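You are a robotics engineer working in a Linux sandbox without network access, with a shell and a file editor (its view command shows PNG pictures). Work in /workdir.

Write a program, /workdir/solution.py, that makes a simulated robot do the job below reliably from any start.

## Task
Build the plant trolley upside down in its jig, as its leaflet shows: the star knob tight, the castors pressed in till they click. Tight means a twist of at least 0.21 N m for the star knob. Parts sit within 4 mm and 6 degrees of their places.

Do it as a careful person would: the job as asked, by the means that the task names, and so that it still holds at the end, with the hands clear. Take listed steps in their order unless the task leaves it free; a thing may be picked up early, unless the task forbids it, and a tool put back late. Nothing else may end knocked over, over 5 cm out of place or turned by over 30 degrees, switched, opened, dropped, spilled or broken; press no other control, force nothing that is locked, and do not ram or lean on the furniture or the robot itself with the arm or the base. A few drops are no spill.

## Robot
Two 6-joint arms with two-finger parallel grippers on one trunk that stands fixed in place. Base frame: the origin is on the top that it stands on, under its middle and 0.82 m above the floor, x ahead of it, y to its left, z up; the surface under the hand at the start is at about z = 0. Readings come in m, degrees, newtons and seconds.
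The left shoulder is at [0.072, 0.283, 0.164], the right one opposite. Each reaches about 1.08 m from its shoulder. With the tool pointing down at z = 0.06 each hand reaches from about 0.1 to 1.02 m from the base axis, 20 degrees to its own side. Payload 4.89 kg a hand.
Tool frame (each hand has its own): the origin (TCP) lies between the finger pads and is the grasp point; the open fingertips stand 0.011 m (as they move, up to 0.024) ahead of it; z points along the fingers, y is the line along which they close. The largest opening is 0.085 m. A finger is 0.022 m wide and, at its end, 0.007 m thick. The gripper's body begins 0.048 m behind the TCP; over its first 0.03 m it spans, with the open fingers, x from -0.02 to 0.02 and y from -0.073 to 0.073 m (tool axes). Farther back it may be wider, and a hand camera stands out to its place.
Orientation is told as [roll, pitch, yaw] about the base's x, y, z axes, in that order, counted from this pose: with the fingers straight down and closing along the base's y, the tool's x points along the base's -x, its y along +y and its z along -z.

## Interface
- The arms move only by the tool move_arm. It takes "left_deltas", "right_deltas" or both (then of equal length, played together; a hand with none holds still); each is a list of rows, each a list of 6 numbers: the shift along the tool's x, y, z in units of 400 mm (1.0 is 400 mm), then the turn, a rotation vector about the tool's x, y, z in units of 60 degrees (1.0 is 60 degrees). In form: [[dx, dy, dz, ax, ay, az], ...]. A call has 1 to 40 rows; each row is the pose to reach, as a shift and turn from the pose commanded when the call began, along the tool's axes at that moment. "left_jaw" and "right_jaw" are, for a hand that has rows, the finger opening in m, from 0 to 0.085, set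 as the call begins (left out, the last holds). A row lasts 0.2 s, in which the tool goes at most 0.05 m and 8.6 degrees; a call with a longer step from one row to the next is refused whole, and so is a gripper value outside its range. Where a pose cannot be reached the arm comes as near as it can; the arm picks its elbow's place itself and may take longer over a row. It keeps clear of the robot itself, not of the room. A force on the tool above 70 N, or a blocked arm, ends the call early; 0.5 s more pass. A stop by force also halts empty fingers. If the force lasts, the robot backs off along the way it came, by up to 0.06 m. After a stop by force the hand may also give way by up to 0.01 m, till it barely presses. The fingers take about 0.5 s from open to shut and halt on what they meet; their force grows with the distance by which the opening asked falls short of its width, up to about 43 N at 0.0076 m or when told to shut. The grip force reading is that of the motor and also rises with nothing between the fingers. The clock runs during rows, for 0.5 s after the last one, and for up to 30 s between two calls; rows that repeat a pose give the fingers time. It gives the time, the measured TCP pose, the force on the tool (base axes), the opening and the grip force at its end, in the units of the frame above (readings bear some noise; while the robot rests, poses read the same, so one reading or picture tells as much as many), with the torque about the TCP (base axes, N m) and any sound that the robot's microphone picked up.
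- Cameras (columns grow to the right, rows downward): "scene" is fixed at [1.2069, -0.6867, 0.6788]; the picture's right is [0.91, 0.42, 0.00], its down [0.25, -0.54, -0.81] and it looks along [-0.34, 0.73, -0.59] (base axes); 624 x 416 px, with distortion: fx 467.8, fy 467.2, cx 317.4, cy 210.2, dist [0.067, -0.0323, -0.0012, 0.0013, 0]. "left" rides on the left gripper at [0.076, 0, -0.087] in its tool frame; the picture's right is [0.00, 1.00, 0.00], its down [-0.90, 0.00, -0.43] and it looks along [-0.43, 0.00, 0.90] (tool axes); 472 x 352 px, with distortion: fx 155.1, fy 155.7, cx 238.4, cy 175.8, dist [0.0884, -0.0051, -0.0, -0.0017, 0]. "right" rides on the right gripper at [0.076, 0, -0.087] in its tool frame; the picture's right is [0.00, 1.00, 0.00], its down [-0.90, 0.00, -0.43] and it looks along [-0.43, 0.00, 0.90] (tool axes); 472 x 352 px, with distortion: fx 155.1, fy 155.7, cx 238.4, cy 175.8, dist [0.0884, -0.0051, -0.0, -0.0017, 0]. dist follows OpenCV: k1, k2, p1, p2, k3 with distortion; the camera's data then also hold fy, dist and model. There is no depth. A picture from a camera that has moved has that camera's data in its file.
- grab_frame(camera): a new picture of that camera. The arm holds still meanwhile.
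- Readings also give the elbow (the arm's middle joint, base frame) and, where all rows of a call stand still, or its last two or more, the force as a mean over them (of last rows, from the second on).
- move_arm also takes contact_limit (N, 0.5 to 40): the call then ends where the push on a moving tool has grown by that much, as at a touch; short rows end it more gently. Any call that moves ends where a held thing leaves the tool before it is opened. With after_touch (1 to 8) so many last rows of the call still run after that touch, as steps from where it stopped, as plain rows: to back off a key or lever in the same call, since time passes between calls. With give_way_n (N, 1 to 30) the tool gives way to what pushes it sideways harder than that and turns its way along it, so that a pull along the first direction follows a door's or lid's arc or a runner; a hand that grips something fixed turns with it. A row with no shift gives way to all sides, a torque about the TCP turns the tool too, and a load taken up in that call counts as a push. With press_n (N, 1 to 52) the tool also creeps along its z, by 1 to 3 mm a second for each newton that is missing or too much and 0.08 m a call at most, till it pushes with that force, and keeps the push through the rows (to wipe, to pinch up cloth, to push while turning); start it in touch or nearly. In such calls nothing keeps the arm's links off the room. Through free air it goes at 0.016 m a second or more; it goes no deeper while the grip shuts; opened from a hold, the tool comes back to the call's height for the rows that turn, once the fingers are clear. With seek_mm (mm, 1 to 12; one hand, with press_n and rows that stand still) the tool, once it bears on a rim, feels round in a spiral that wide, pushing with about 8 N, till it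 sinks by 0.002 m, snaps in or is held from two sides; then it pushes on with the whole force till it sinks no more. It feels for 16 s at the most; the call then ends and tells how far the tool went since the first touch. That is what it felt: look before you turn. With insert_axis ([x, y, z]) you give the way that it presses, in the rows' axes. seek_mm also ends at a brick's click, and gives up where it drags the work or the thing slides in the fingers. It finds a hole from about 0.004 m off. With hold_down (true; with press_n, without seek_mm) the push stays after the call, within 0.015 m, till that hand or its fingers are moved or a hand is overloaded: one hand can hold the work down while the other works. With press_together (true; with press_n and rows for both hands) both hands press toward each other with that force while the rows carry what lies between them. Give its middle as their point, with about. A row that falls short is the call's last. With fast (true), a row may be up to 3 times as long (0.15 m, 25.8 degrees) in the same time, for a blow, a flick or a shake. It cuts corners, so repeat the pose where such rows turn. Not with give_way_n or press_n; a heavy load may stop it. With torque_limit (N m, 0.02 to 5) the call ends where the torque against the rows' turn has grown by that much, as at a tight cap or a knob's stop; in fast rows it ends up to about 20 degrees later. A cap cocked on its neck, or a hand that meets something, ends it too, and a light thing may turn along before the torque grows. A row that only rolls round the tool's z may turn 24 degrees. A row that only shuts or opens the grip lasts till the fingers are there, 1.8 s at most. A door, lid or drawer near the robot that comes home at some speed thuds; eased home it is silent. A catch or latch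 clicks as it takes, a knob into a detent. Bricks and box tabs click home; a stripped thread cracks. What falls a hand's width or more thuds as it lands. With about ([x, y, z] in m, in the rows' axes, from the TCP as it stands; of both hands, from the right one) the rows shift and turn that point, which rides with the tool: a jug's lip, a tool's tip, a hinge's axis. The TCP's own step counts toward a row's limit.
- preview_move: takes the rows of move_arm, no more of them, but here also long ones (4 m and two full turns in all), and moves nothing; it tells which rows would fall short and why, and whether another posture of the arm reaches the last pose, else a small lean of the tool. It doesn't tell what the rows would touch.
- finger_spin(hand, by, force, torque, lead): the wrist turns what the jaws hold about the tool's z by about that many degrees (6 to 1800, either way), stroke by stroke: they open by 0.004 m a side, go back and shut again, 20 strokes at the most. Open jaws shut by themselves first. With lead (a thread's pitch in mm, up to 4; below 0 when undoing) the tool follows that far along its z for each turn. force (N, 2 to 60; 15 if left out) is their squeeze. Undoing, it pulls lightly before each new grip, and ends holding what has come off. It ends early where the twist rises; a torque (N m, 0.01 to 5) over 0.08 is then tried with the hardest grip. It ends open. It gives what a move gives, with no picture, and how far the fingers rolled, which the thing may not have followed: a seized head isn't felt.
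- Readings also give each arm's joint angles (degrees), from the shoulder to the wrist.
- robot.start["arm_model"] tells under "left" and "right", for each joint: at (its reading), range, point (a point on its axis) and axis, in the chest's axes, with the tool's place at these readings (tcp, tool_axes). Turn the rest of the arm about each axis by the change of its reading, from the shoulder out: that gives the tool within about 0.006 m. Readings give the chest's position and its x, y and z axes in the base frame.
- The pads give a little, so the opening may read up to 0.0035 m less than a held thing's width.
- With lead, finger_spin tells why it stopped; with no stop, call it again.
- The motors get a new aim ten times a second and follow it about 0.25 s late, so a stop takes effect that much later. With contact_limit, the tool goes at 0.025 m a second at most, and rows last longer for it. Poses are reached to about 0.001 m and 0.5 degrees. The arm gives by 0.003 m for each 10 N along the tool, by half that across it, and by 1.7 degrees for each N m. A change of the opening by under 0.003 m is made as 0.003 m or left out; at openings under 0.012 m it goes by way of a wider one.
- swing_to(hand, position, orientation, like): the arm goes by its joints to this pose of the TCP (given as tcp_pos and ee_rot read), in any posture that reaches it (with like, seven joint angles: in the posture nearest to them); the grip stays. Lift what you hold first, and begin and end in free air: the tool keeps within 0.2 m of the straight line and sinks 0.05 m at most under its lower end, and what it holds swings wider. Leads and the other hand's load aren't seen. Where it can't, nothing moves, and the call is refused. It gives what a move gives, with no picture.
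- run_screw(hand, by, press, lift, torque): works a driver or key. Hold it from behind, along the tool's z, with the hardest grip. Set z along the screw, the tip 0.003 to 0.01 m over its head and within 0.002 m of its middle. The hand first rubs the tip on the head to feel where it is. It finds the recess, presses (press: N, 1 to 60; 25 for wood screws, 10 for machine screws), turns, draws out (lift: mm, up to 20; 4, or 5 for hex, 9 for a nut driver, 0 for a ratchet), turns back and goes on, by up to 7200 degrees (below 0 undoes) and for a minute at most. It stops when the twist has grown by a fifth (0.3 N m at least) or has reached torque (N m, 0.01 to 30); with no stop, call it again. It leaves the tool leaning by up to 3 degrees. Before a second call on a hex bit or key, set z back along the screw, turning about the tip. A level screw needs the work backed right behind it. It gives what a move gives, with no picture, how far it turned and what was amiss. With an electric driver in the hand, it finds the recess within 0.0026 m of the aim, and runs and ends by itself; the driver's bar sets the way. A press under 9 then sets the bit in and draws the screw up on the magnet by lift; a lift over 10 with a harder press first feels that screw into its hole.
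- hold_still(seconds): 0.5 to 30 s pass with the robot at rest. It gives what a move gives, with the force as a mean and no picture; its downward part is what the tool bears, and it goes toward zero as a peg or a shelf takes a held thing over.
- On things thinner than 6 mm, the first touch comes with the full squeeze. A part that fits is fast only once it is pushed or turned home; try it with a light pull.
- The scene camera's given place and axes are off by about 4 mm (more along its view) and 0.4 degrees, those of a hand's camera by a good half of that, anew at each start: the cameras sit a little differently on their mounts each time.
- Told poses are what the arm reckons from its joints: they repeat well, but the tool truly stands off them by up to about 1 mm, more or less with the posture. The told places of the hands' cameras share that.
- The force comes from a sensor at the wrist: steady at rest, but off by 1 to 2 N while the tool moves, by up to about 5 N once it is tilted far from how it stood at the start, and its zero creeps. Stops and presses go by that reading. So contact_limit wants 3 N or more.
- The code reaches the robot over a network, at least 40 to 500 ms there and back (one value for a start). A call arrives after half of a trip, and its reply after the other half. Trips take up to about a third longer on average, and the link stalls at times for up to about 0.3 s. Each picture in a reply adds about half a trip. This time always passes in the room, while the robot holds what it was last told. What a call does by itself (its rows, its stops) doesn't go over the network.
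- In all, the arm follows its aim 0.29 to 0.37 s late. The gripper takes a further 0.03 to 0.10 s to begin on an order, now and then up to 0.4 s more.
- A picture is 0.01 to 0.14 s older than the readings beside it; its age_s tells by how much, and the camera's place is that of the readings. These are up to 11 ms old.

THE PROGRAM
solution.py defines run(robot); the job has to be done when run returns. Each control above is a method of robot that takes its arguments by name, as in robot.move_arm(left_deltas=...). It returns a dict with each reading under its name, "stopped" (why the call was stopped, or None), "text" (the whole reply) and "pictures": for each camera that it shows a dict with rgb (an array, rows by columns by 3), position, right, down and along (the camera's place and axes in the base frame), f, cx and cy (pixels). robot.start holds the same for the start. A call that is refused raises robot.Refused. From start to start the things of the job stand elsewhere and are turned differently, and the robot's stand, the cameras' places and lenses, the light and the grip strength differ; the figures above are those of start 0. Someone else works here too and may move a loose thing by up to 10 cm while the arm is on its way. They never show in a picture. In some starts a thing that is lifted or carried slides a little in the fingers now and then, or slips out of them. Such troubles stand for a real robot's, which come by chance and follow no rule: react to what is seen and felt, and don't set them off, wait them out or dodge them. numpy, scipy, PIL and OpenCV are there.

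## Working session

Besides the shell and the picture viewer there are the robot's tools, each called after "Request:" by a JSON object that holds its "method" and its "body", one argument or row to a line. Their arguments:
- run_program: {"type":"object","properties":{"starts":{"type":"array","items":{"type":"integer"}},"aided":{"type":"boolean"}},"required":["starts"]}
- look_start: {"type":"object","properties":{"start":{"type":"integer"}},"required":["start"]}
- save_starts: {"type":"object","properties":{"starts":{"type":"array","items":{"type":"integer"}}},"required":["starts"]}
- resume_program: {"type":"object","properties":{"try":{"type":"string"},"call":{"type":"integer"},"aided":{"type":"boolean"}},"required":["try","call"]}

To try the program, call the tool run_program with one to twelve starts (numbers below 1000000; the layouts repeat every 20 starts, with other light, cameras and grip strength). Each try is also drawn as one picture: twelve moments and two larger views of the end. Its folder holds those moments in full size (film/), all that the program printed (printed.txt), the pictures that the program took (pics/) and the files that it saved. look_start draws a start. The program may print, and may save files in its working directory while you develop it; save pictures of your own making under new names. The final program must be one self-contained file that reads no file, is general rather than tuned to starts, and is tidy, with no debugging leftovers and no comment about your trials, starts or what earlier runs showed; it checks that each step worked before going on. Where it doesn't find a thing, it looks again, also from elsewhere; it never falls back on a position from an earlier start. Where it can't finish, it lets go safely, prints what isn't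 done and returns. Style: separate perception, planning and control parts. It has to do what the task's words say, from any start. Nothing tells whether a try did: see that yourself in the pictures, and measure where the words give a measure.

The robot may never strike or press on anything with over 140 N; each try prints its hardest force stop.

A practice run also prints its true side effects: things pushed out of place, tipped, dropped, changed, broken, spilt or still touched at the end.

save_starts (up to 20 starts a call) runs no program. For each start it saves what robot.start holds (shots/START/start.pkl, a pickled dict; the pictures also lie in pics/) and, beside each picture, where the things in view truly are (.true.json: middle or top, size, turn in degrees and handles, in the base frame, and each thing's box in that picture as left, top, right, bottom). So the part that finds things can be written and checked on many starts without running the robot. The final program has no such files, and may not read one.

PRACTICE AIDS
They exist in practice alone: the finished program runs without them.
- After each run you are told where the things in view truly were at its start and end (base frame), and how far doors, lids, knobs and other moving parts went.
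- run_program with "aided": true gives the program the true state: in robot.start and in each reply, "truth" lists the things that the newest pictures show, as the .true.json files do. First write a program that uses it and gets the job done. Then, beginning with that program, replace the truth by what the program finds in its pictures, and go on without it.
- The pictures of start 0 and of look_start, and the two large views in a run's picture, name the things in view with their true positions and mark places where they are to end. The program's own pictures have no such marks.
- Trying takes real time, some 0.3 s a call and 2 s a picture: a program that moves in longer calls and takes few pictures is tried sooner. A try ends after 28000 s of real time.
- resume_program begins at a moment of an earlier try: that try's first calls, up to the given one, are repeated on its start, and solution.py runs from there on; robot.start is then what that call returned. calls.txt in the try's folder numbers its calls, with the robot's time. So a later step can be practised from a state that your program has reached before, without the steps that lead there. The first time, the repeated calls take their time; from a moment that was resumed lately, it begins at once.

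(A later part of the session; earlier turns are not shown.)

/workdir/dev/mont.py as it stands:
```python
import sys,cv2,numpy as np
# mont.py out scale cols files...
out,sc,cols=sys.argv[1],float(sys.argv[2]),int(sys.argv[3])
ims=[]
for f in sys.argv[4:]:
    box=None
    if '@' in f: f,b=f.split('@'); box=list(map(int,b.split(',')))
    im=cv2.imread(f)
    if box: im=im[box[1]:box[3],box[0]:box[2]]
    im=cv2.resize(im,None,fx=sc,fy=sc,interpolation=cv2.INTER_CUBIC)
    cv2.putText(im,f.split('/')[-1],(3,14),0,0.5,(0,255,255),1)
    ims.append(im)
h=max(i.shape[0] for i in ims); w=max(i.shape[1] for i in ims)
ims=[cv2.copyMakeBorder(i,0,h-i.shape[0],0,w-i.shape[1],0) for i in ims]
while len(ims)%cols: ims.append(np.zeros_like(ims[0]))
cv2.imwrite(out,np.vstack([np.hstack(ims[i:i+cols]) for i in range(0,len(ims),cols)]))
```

View /tmp/m.png

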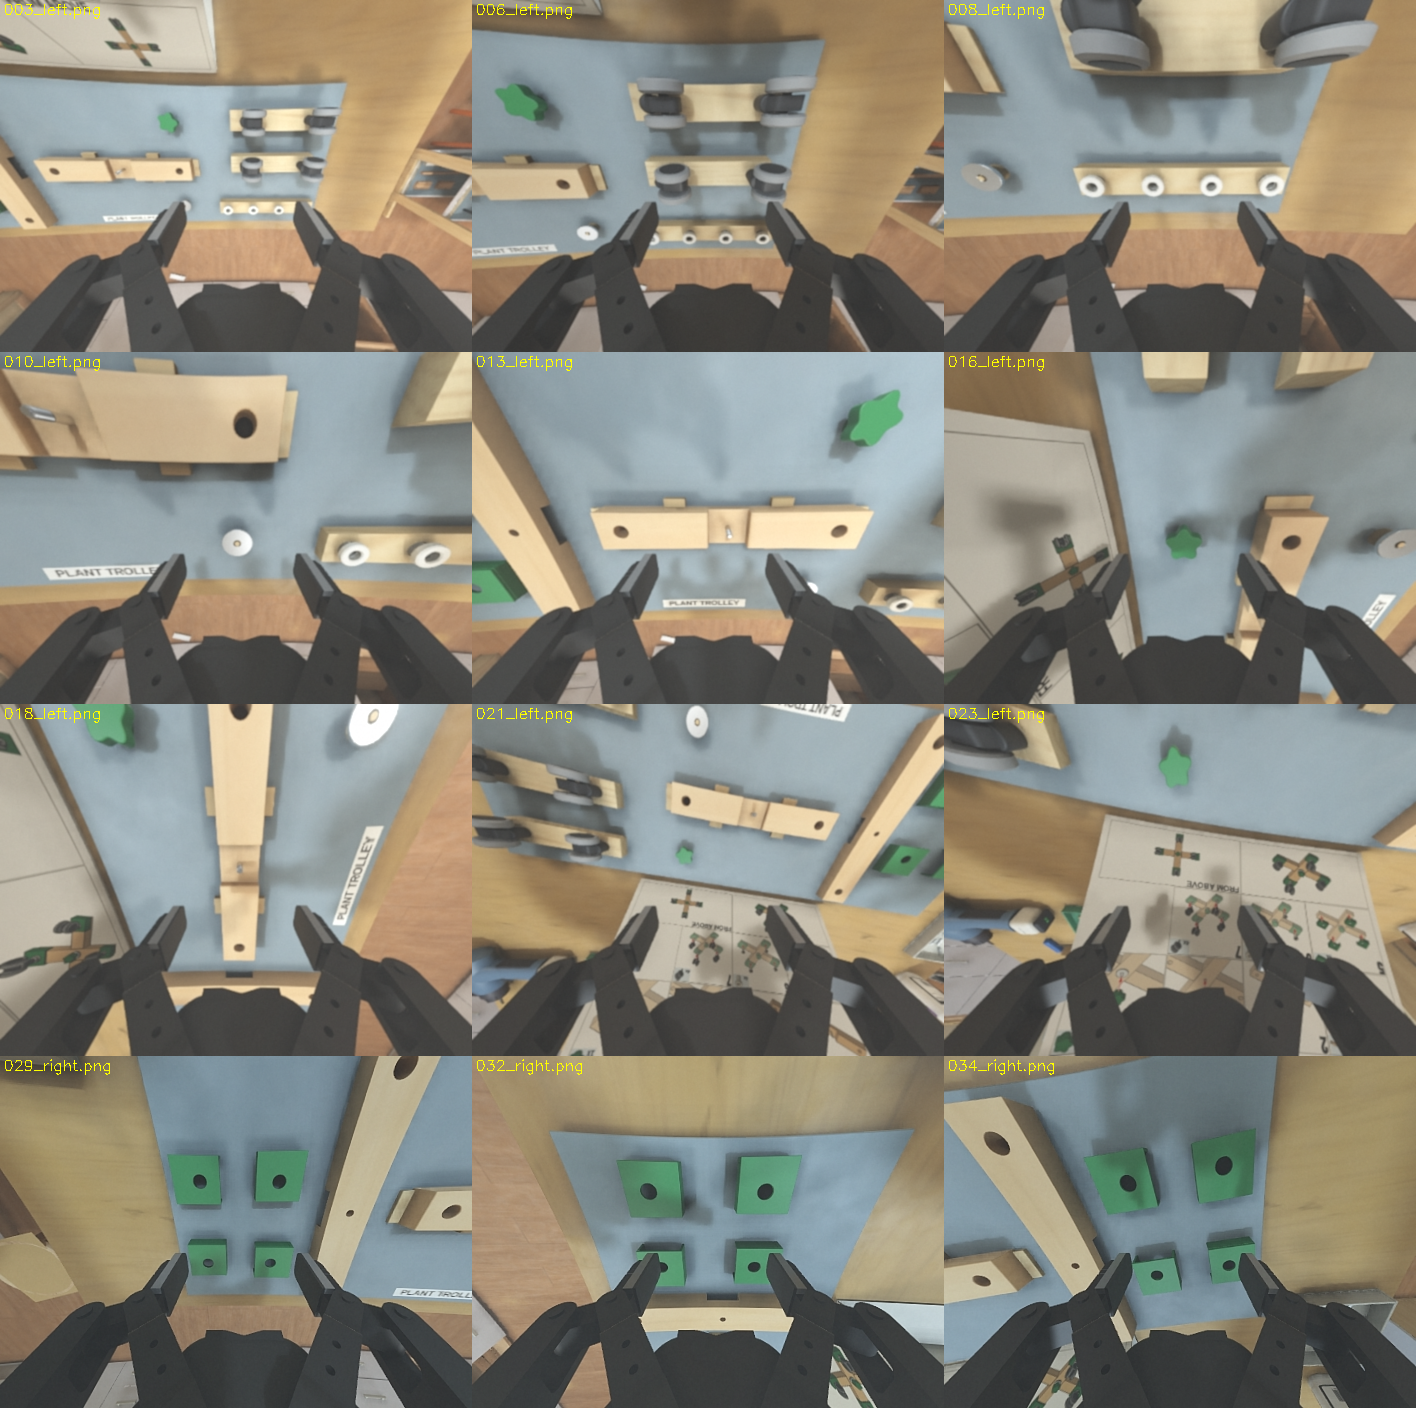

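```bash
cd /workdir; df -h /workdir /tmp | tail -2; cat runs/009_start0/printed.txt | cut -c1-330 | tail -32; echo; cat runs/007_start0/printed.txt | cut -c1-420 | head -24; grep -h dict_keys runs/003_start0/printed.txt
```

```text
/dev/vda        252G  1.5G   80G   2% /
/dev/vda        252G  1.5G   80G   2% /
left t=330.0 p [0.7566 0.3505 0.0751] err [ 1.6 -0.7  0.2] rot [-0.1, -2.0, 89.7] F [ 0.5  0.  -0.1] T [-0.02  0.08  0.03] w 0.0609 g 0.0  
left t=331.8 p [0.7558 0.3509 0.075 ] err [ 0.8 -0.3  0.1] rot [0.1, -2.0, 89.6] F [-2.2 -0.3 -0.1] T [-0.01  0.16  0.  ] w 0.0384 g 43.0  
   TRUE twin castor [0.757, 0.354, 0.109] 89.0 2 [0.075, 0.143]
left t=338.0 p [0.7291 0.0954 0.1098] err [ 0.1 -0.2 -0.1] rot [-0.1, 0.3, 155.0] F [-0.2  0.6 -0.5] T [-0.08 -0.04  0.02] w 0.0381 g 42.7  
   TRUE twin castor [0.728, 0.097, 0.084] 154.0 4 [0.049, 0.119]
left t=340.6 p [0.7298 0.0956 0.1032] err [ 0.8 -0.   0. ] rot [-0.1, 0.3, 155.0] F [ 0.4 -0.2  1. ] T [0.01 0.03 0.02] w 0.0381 g 42.5 STOP stopped in row 5 (left hand): the force on the tool changed  
   TRUE twin castor [0.729, 0.097, 0.077] 154.0 4 [0.042, 0.112]
left t=342.6 p [0.7298 0.0956 0.1032] err [ 0.8 -0.   1.5] rot [-0.1, 0.3, 155.0] F [0.  0.2 2.6] T [-0.03  0.02  0.02] w 0.0381 g 43.0  
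left t=343.9 p [0.7299 0.0955 0.1031] err [ 0.9 -0.1  2.9] rot [-0.1, 0.4, 155.0] F [-1.1  0.1  6.5] T [ 0.01 -0.02  0.02] w 0.0381 g 42.0  
left t=345.2 p [0.7301 0.0955 0.103 ] err [ 1.1 -0.1  4.3] rot [-0.1, 0.4, 155.0] F [-1.4  0.5  8.6] T [-0.02  0.01  0.02] w 0.0381 g 43.1  
left t=346.4 p [0.73   0.0957 0.1029] err [1.  0.1 5.7] rot [0.0, 0.7, 154.9] F [-1.3 -0.8 11.9] T [-0.05 -0.03  0.01] w 0.0381 g 42.7  
left t=347.7 p [0.7303 0.0956 0.1029] err [ 1.3 -0.   7.2] rot [-0.2, 0.6, 155.0] F [-2.6  0.6 14.6] T [0.   0.01 0.03] w 0.0381 g 43.0  
left t=349.0 p [0.7299 0.0956 0.1028] err [ 0.9 -0.   8.6] rot [-0.2, 0.9, 154.9] F [-1.6  0.1 17. ] T [-0.04 -0.11  0.02] w 0.0381 g 43.0  
left t=350.2 p [0.7303 0.0954 0.1025] err [ 1.3 -0.2  9.8] rot [-0.2, 0.7, 154.9] F [-3.9  1.  19.9] T [-0.02 -0.02  0.01] w 0.0381 g 42.9  
left t=351.5 p [0.73   0.0954 0.1025] err [ 1.  -0.2 11.3] rot [-0.2, 1.0, 154.9] F [-2.8  0.5 21.1] T [-0.05 -0.11  0.01] w 0.0381 g 42.8  
left t=352.8 p [0.7303 0.0954 0.1024] err [ 1.3 -0.2 12.7] rot [-0.1, 0.9, 154.9] F [-5.   0.  25.2] T [-0.07 -0.02 -0.01] w 0.0381 g 42.0  
left t=354.1 p [0.7302 0.0952 0.1023] err [ 1.2 -0.4 14.1] rot [-0.2, 1.1, 154.9] F [-4.4  0.7 26.8] T [-0.07 -0.05  0.  ] w 0.0381 g 42.2  
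left t=355.3 p [0.7305 0.0951 0.1023] err [ 1.5 -0.5 15.6] rot [-0.1, 1.0, 154.9] F [-6.8  0.9 31. ] T [-0.14  0.02 -0.02] w 0.0381 g 43.2  
left t=356.6 p [0.7304 0.0946 0.1024] err [ 1.4 -1.  17.2] rot [-0.2, 1.2, 154.9] F [-6.2  1.2 32.6] T [-0.07  0.    0.  ] w 0.0381 g 42.8  
left t=357.9 p [0.7304 0.0948 0.102 ] err [ 1.4 -0.8 18.3] rot [0.1, 1.2, 154.8] F [-8.7  0.1 36.1] T [-0.17  0.06 -0.03] w 0.0381 g 43.1  
left t=359.1 p [0.7301 0.0949 0.1014] err [ 1.1 -0.7 19.2] rot [0.0, 1.0, 154.9] F [-11.1   1.7  38.5] T [-0.11  0.12 -0.02] w 0.0381 g 42.6  
   TRUE castor socket [0.74, 0.09, 0.032] 90.0 3 [0.018, 0.045]
   TRUE twin castor [0.729, 0.096, 0.076] 155.0 7 [0.04, 0.112]
left t=362.4 p [0.7294 0.0952 0.1016] err [-0.7  0.3  0.2] rot [0.0, 0.9, 154.9] F [ 0.5  0.  -0.2] T [-0.02  0.06  0.01] w 0.0609 g 0.0  
left t=363.7 p [0.7301 0.0954 0.132 ] err [  0.    0.5 -19.4] rot [0.0, 0.3, 154.9] F [ 0.3 -0.1 -0.2] T [ 0.01  0.05 -0.01] w 0.0609 g 0.0  
   TRUE castor socket [0.738, 0.091, 0.032] 89.0 0 [0.019, 0.045]
   TRUE twin castor [0.699, 0.109, 0.041] -5.0 119 [0.005, 0.077]

left t=230.2 p [0.8499 0.3503 0.2001] err [-0.1  0.3  0.1] rot [-0.2, -0.1, -0.1] F [-0.2  0.2 -0.3] T [-0.03 -0.03  0.01] w 0.0485 g 0.1  
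right t=231.8 p [ 0.8183 -0.2066  0.1004] err [0.3 0.4 0.2] rot [0.0, 0.2, 0.1] F [-0.3  0.   0.6] T [-0.01 -0.03  0.01] w 0.0656 g 0.0  
right t=233.5 p [ 0.8181 -0.2069  0.04  ] err [ 0.1  0.1 -0.2] rot [0.1, 0.1, 0.1] F [0.2 0.1 0.5] T [0.   0.03 0.02] w 0.0656 g 0.1  
right t=235.2 p [ 0.8181 -0.2069  0.0404] err [0.1 0.1 0.2] rot [0.1, 0.0, 0.1] F [0.2 0.2 0.6] T [0.   0.05 0.01] w 0.0508 g 42.7  
right t=236.6 p [ 0.8179 -0.2068  0.1005] err [-0.1  0.2  0.3] rot [0.1, 0.1, 0.1] F [ 0.2 -0.1  0.4] T [0.03 0.03 0.01] w 0.0508 g 42.3  
right t=240.3 p [0.7364 0.0896 0.0695] err [-0.6 -0.4  0.3] rot [0.1, 0.0, 0.1] F [0.7 0.1 0.7] T [0.01 0.12 0.03] w 0.0508 g 43.2  
   TRUE end guard [0.926, -0.295, 0.021] 180.0 0 [0.012, 0.03]
   TRUE end guard [0.93, -0.204, 0.021] 90.0 0 [0.012, 0.03]
   TRUE end guard [0.82, -0.299, 0.021] -90.0 0 [0.012, 0.03]
   TRUE end guard [0.734, 0.09, 0.05] -180.0 0 [0.041, 0.059]
right t=242.8 p [0.7373 0.0904 0.0641] err [0. 0. 0.] rot [0.1, 0.0, 0.1] F [0.2 0.3 1.3] T [-0.01  0.03  0.03] w 0.0508 g 42.3 STOP stopped in row 5 (right hand): the force on the tool changed 
right t=244.7 p [0.7407 0.0896 0.0643] err [-0.6 -0.8  0.2] rot [0.1, 0.1, 0.1] F [ 0.1 -0.1  0.9] T [0.04 0.06 0.01] w 0.0508 g 42.7  
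right t=246.4 p [0.7407 0.0895 0.0642] err [-0.6 -0.9  0.1] rot [0.1, 0.1, 0.1] F [0.1 0.1 0.9] T [-0.01  0.02  0.01] w 0.066 g 0.0  
right t=247.6 p [0.7374 0.0889 0.1094] err [-0.6 -1.1  0.2] rot [0.1, 0.0, 0.1] F [0.3 0.3 0.2] T [-0.02  0.05  0.  ] w 0.066 g 0.1  
   TRUE end guard [0.926, -0.295, 0.021] 180.0 0 [0.012, 0.03]
   TRUE end guard [0.93, -0.204, 0.021] 90.0 0 [0.012, 0.03]
   TRUE end guard [0.82, -0.299, 0.021] -90.0 0 [0.012, 0.03]
   TRUE end guard [0.74, 0.089, 0.038] -180.0 18 [0.022, 0.055]
right t=251.6 p [ 0.8185 -0.2978  0.1009] err [-1.5 -0.8  0.7] rot [-0.1, -0.1, 90.1] F [0.1 0.3 0.8] T [-0.04  0.04  0.02] w 0.066 g 0.1  
right t=253.3 p [ 0.8192 -0.2973  0.0416] err [-0.8 -0.3  1.4] rot [-0.2, 0.0, 90.0] F [0.3 0.2 1. ] T [-0.01  0.04  0.02] w 0.066 g 0.1  
right t=255.0 p [ 0.8192 -0.2972  0.0419] err [-0.8 -0.2  1.7] rot [-0.2, 0.0, 90.0] F [ 0.8 -0.2  3. ] T [-0.05  0.09  0.06] w 0.0508 g 42.8  
right t=256.4 p [ 0.8192 -0.2975  0.1016] err [-0.8 -0.5  1.4] rot [0.1, 0.2, 90.0] F [0.4 0.2 0.3] T [-0.02  0.06  0.01] w 0.0508 g 42.5  
right t=259.9 p [ 0.8545 -0.0286  0.0697] err [-0.5 -0.6  0.5] rot [0.1, 0.2, 90.0] F [ 0.3 -0.3  0.6] T [0.07 0.05 0.03] w 0.0508 g 42.1  
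   TRUE end guard [0.926, -0.295, 0.021] 180.0 0 [0.012, 0.03]
dict_keys(['stopped', 'text', 'time', 'left_tcp_pos', 'left_ee_rot', 'left_ft_force', 'left_torque', 'left_width', 'left_grasp_force', 'left_joint angles', 'left_elbow', 'right_tcp_pos', 'right_ee_rot', 'right_ft_force', 'right_torque', 'right_width', 'right_grasp_force', 'right_joint angles', 'right_elbow', "left joints allow a turn about the tool's z of", 'chest position', 'chest axes', 'truth', 'pictures'])
```

```bash
cd /workdir; grep -h -i "heard\|went since\|sank\|twist\|rolled" runs/*/printed.txt | cut -c1-700 | sed 's/.*STOP/STOP/' | sort | uniq | head -30; tail -30 runs/010_start0/printed.txt | cut -c1-260; cat runs/010_start0/calls.txt | tail -5 | cut -c1-250; ls runs/010_start0
```

```text
STOP stopped in row 2 (left hand): it sank and bears again, or is ['the left tool went since the first touch: [-0.0004, 0.0018, 0.0001]', 'stopped in row 2 (left hand): it sank and bears again, or is held from two sides; the commanded pose is now the measured one']
STOP stopped in row 2 (left hand): it sank and bears again, or is ['the left tool went since the first touch: [0.0006, -0.0012, -0.0021]', 'stopped in row 2 (left hand): it sank and bears again, or is held from two sides; the commanded pose is now the measured one']
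STOP stopped in row 2 (right hand): it sank and bears again, or i ['the right tool went since the first touch: [-0.0021, -0.0008, -0.0152]', 'stopped in row 2 (right hand): it sank and bears again, or is held from two sides; the commanded pose is now the measured one']
STOP stopped in row 2 (right hand): it sank and bears again, or i ['the right tool went since the first touch: [0.0005, 0.0004, -0.0148]', 'stopped in row 2 (right hand): it sank and bears again, or is held from two sides; the commanded pose is now the measured one']
STOP the grip shut on nothing ['fingers rolled: 160.0', 'strokes: 2', 'stopped: the grip shut on nothing']
STOP the jaws are shut, and hold nothing ['fingers rolled: 0.0', 'strokes: 0', 'stopped: the jaws are shut, and hold nothing']
STOP the twist at the wrist rose to the torque asked for ['fingers rolled: 203.0', 'strokes: 4', 'stopped: the twist at the wrist rose to the torque asked for']
left t=128.8 p [0.854  0.089  0.0789] err [0. 0. 0.] rot [0.0, 0.0, -160.0] F [0.  0.2 0. ] T [-0.03  0.02  0.  ] w 0.0485 g 0.0  ['fingers rolled: 1060.0', 'strokes: 7']
left t=192.6 p [0.8541 0.0893 0.0777] err [0. 0. 0.] rot [-0.1, -0.4, -160.0] F [ 0.   0.8 -0.2] T [-0.11  0.    0.02] w 0.0485 g 0.1  ['fingers rolled: 900.0', 'strokes: 6']
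left t=352.8 p [0.7303 0.094  0.084 ] err [ 0.4 -1.2 12. ] rot [-0.1, 0.9, 154.7] F [-7.7  3.1 24.1] T [-0.08 -0.03 -0.05] w 0.0381 g 43.2  ['heard: snap']
stopped in row 2 (left hand): it sank and bears again, or is held from two sides; the commanded pose is now the measured one
the left tool went since the first touch: [0.0006, -0.0012, -0.0021]
left t=330.4 p [0.7568 0.3502 0.0751] err [ 1.8 -0.6  0.2] rot [-0.1, 2.2, 89.6] F [ 0.1  0.1 -0.3] T [-0.04  0.01  0.01] w 0.0609 g 0.0  
left t=332.3 p [0.756  0.3499 0.0748] err [ 1.  -0.9 -0.1] rot [0.1, 2.2, 89.6] F [-1.8  0.  -0.2] T [-0.06  0.19 -0.02] w 0.0384 g 42.8  
   TRUE twin castor [0.757, 0.354, 0.109] 89.0 1 [0.075, 0.143]
left t=338.5 p [0.7307 0.0943 0.1102] err [ 0.8 -0.9  0.3] rot [0.0, 0.3, 154.8] F [ 0.   0.1 -0.3] T [-0.03 -0.01  0.01] w 0.0381 g 42.7  
   TRUE twin castor [0.728, 0.096, 0.085] 154.0 2 [0.051, 0.119]
left t=342.2 p [0.7309 0.0943 0.086 ] err [ 1.  -0.9  0. ] rot [0.0, 0.4, 154.8] F [-0.3 -0.1  0.4] T [-0.02  0.03  0.  ] w 0.0381 g 42.6 STOP stopped in row 10 (left hand): the force on the tool changed 
   TRUE twin castor [0.728, 0.096, 0.061] 154.0 1 [0.027, 0.095]
   TRUE twin castor [0.728, 0.096, 0.061] 154.0 1 [0.027, 0.095]
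left t=345.1 p [0.7309 0.0943 0.0858] err [ 1.  -0.9  1.8] rot [0.0, 0.5, 154.8] F [-1.3  0.2  3.3] T [-0.03 -0.09  0.01] w 0.0381 g 42.5  
left t=346.4 p [0.7309 0.0943 0.0856] err [ 1.  -0.9  3.6] rot [-0.1, 0.7, 154.8] F [-2.7  1.   7.4] T [-0.05 -0.13  0.  ] w 0.0381 g 42.8  
left t=347.6 p [0.7311 0.094  0.0852] err [ 1.2 -1.2  5.2] rot [-0.2, 0.8, 154.8] F [-4.   1.  11.5] T [ 0.02 -0.15  0.  ] w 0.0381 g 43.3  
left t=348.9 p [0.7311 0.0939 0.085 ] err [ 1.2 -1.3  7. ] rot [-0.2, 0.8, 154.8] F [-4.8  1.1 13.5] T [ 0.04 -0.15  0.  ] w 0.0381 g 42.8  
left t=350.2 p [0.7311 0.0939 0.0849] err [ 1.2 -1.3  8.9] rot [-0.2, 0.8, 154.8] F [-5.6  2.  17.6] T [-0.03 -0.09  0.  ] w 0.0381 g 42.6  
left t=351.5 p [0.7312 0.0939 0.0848] err [ 1.3 -1.3 10.8] rot [-0.1, 0.8, 154.8] F [-6.8  2.4 21.8] T [-0.02 -0.03  0.  ] w 0.0381 g 42.7  
left t=352.8 p [0.7303 0.094  0.084 ] err [ 0.4 -1.2 12. ] rot [-0.1, 0.9, 154.7] F [-7.7  3.1 24.1] T [-0.08 -0.03 -0.05] w 0.0381 g 43.2  ['heard: snap']
left t=354.0 p [0.7303 0.094  0.084 ] err [ 0.4 -1.2 14. ] rot [-0.1, 0.9, 154.7] F [-8.6  3.8 28.3] T [-0.11  0.05 -0.05] w 0.0381 g 42.6  
left t=355.3 p [0.7304 0.094  0.084 ] err [ 0.5 -1.2 16. ] rot [-0.1, 0.8, 154.7] F [-9.9  3.8 32.3] T [-0.05  0.08 -0.05] w 0.0381 g 43.1  
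left t=356.6 p [0.7304 0.0939 0.0839] err [ 0.5 -1.3 17.9] rot [0.0, 0.8, 154.7] F [-10.7   4.2  36.2] T [-0.05  0.18 -0.07] w 0.0381 g 42.8  
left t=357.9 p [0.7304 0.0939 0.0839] err [ 0.5 -1.3 19.9] rot [0.0, 0.8, 154.7] F [-11.6   4.9  39.9] T [-0.09  0.26 -0.08] w 0.0381 g 42.7  
left t=359.1 p [0.7306 0.094  0.0829] err [ 0.7 -1.2 20.9] rot [0.0, 0.7, 154.6] F [-12.    4.7  42.5] T [-0.07  0.29 -0.13] w 0.0381 g 43.1  
left t=360.4 p [0.7311 0.0938 0.0816] err [ 1.2 -1.4 21.6] rot [0.0, 0.7, 154.6] F [-11.    4.   42.3] T [ 0.    0.32 -0.11] w 0.0381 g 42.4  
left t=361.7 p [0.7317 0.0937 0.0799] err [ 1.8 -1.5 21.9] rot [0.0, 0.8, 154.6] F [-10.7   1.7  43.4] T [ 0.    0.28 -0.1 ] w 0.0381 g 42.4  
   TRUE castor socket [0.74, 0.09, 0.032] 90.0 0 [0.019, 0.045]
   TRUE twin castor [0.728, 0.096, 0.059] 155.0 0 [0.025, 0.092]
left t=363.6 p [0.7316 0.0933 0.08  ] err [-0.1 -0.4  0.1] rot [0.0, 0.7, 154.7] F [-1.   1.4 -0.8] T [-0.13 -0.12 -0.06] w 0.0381 g 43.0  
left t=365.7 p [0.7316 0.0932 0.08  ] err [-0.1 -0.5  0.1] rot [0.0, 0.7, 154.7] F [ 0.2  0.3 -0.2] T [-0.05  0.04  0.01] w 0.0609 g 0.0  
left t=366.9 p [0.7328 0.0929 0.1298] err [ 1.1 -0.8 -0.1] rot [0.0, 0.2, 154.7] F [ 0.4 -0.3 -0.9] T [ 0.04  0.05 -0.01] w 0.0609 g 0.1  
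   TRUE castor socket [0.74, 0.09, 0.032] 91.0 0 [0.019, 0.045]
   TRUE twin castor [0.727, 0.096, 0.059] 155.0 0 [0.025, 0.092]
145 363.6 s move_arm
146 365.7 s move_arm
147 366.9 s move_arm
148 367.2 s grab_frame
149 367.6 s grab_frame
calls.txt
film
film.png
pics
printed.txt
solution.py
```

```bash
cd /workdir; ls runs/009_start0/pics runs/010_start0/pics runs/005_start0/pics runs/004_start0/pics | grep png | tr '\n' ' '; python3 dev/mont.py /tmp/m.png 2 3 shots/{1,2,3,8,13,19}/pics/000_scene.png@100,0,420,330
```

```text
000_left.png 000_right.png 000_scene.png 005_left.png 007_left.png 010_left.png 012_left.png 014_left.png 017_left.png 019_left.png 021_left.png 024_left.png 051_left.png 054_left.png 055_scene.png 061_right.png 064_right.png 066_right.png 067_left.png 000_left.png 000_right.png 000_scene.png 006_right.png 007_scene.png 009_right.png 010_scene.png 012_right.png 013_scene.png 017_scene.png 022_left.png 024_left.png 025_scene.png 027_left.png 028_scene.png 030_left.png 031_scene.png 034_left.png 035_scene.png 040_left.png 042_left.png 043_scene.png 045_left.png 046_scene.png 048_left.png 049_scene.png 052_scene.png 054_scene.png 056_scene.png 136_scene.png 138_left.png 142_left.png 143_scene.png 146_left.png 147_scene.png 149_left.png 150_scene.png 165_left.png 167_scene.png 170_left.png 171_scene.png 137_scene.png 142_left.png 143_scene.png 146_left.png 147_scene.png 149_left.png 150_scene.png 151_left.png 152_scene.png 167_left.png 169_scene.png 173_left.png 174_scene.png 
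```

View /tmp/m.png

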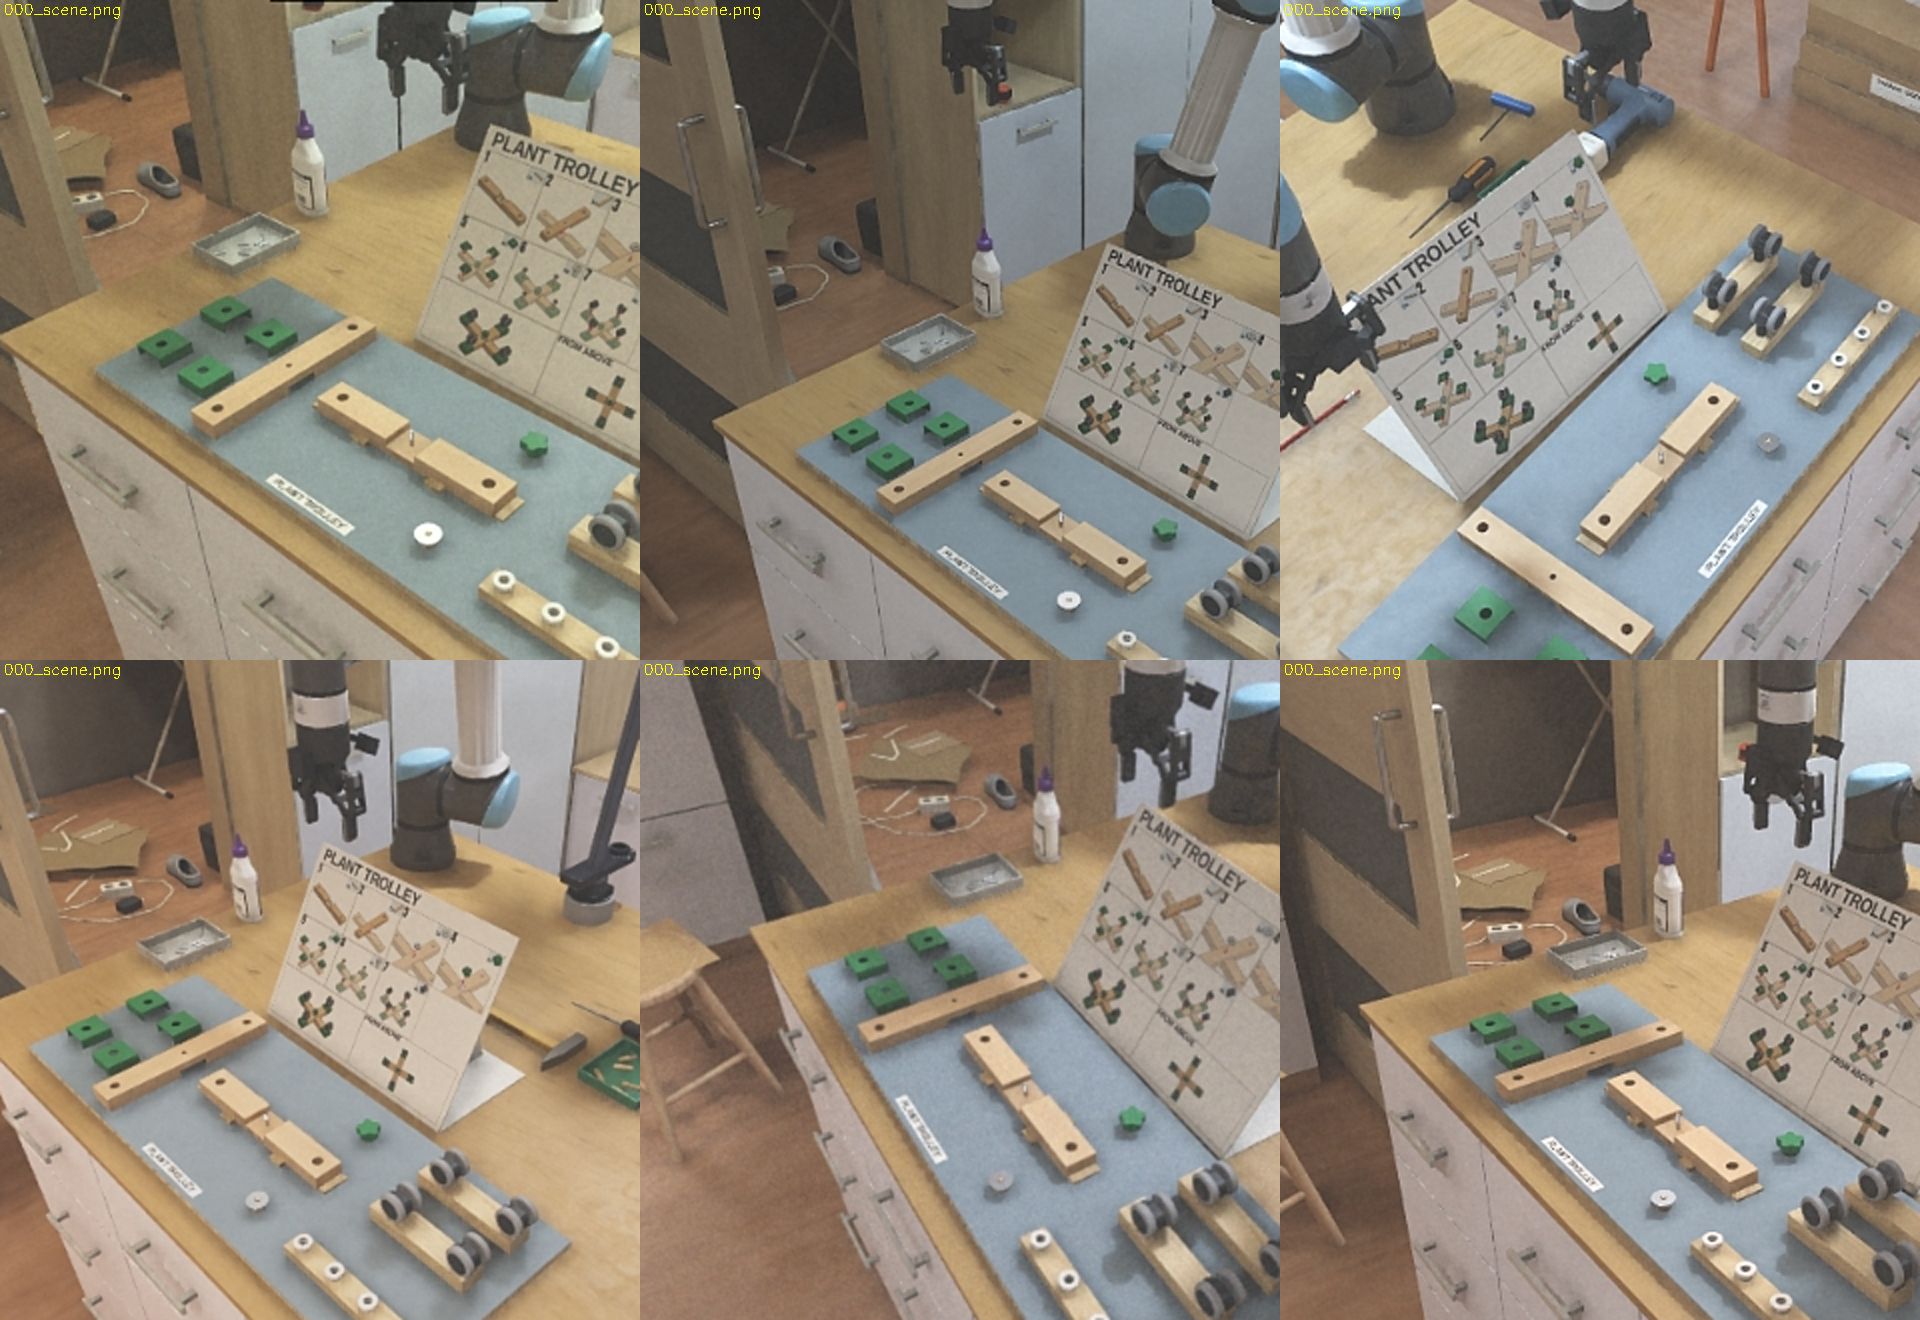

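```bash
cd /workdir; python3 dev/mont.py /tmp/m.png 4 3 runs/003_start0/pics/006_left.png@140,60,350,210 runs/003_start0/pics/008_left.png@110,0,320,150 runs/010_start0/pics/142_left.png@135,100,345,250 runs/010_start0/pics/173_left.png@135,90,345,240 runs/003_start0/pics/016_left.png@170,130,380,280 runs/003_start0/pics/021_left.png@0,20,210,170
```

```text
(no output)
```

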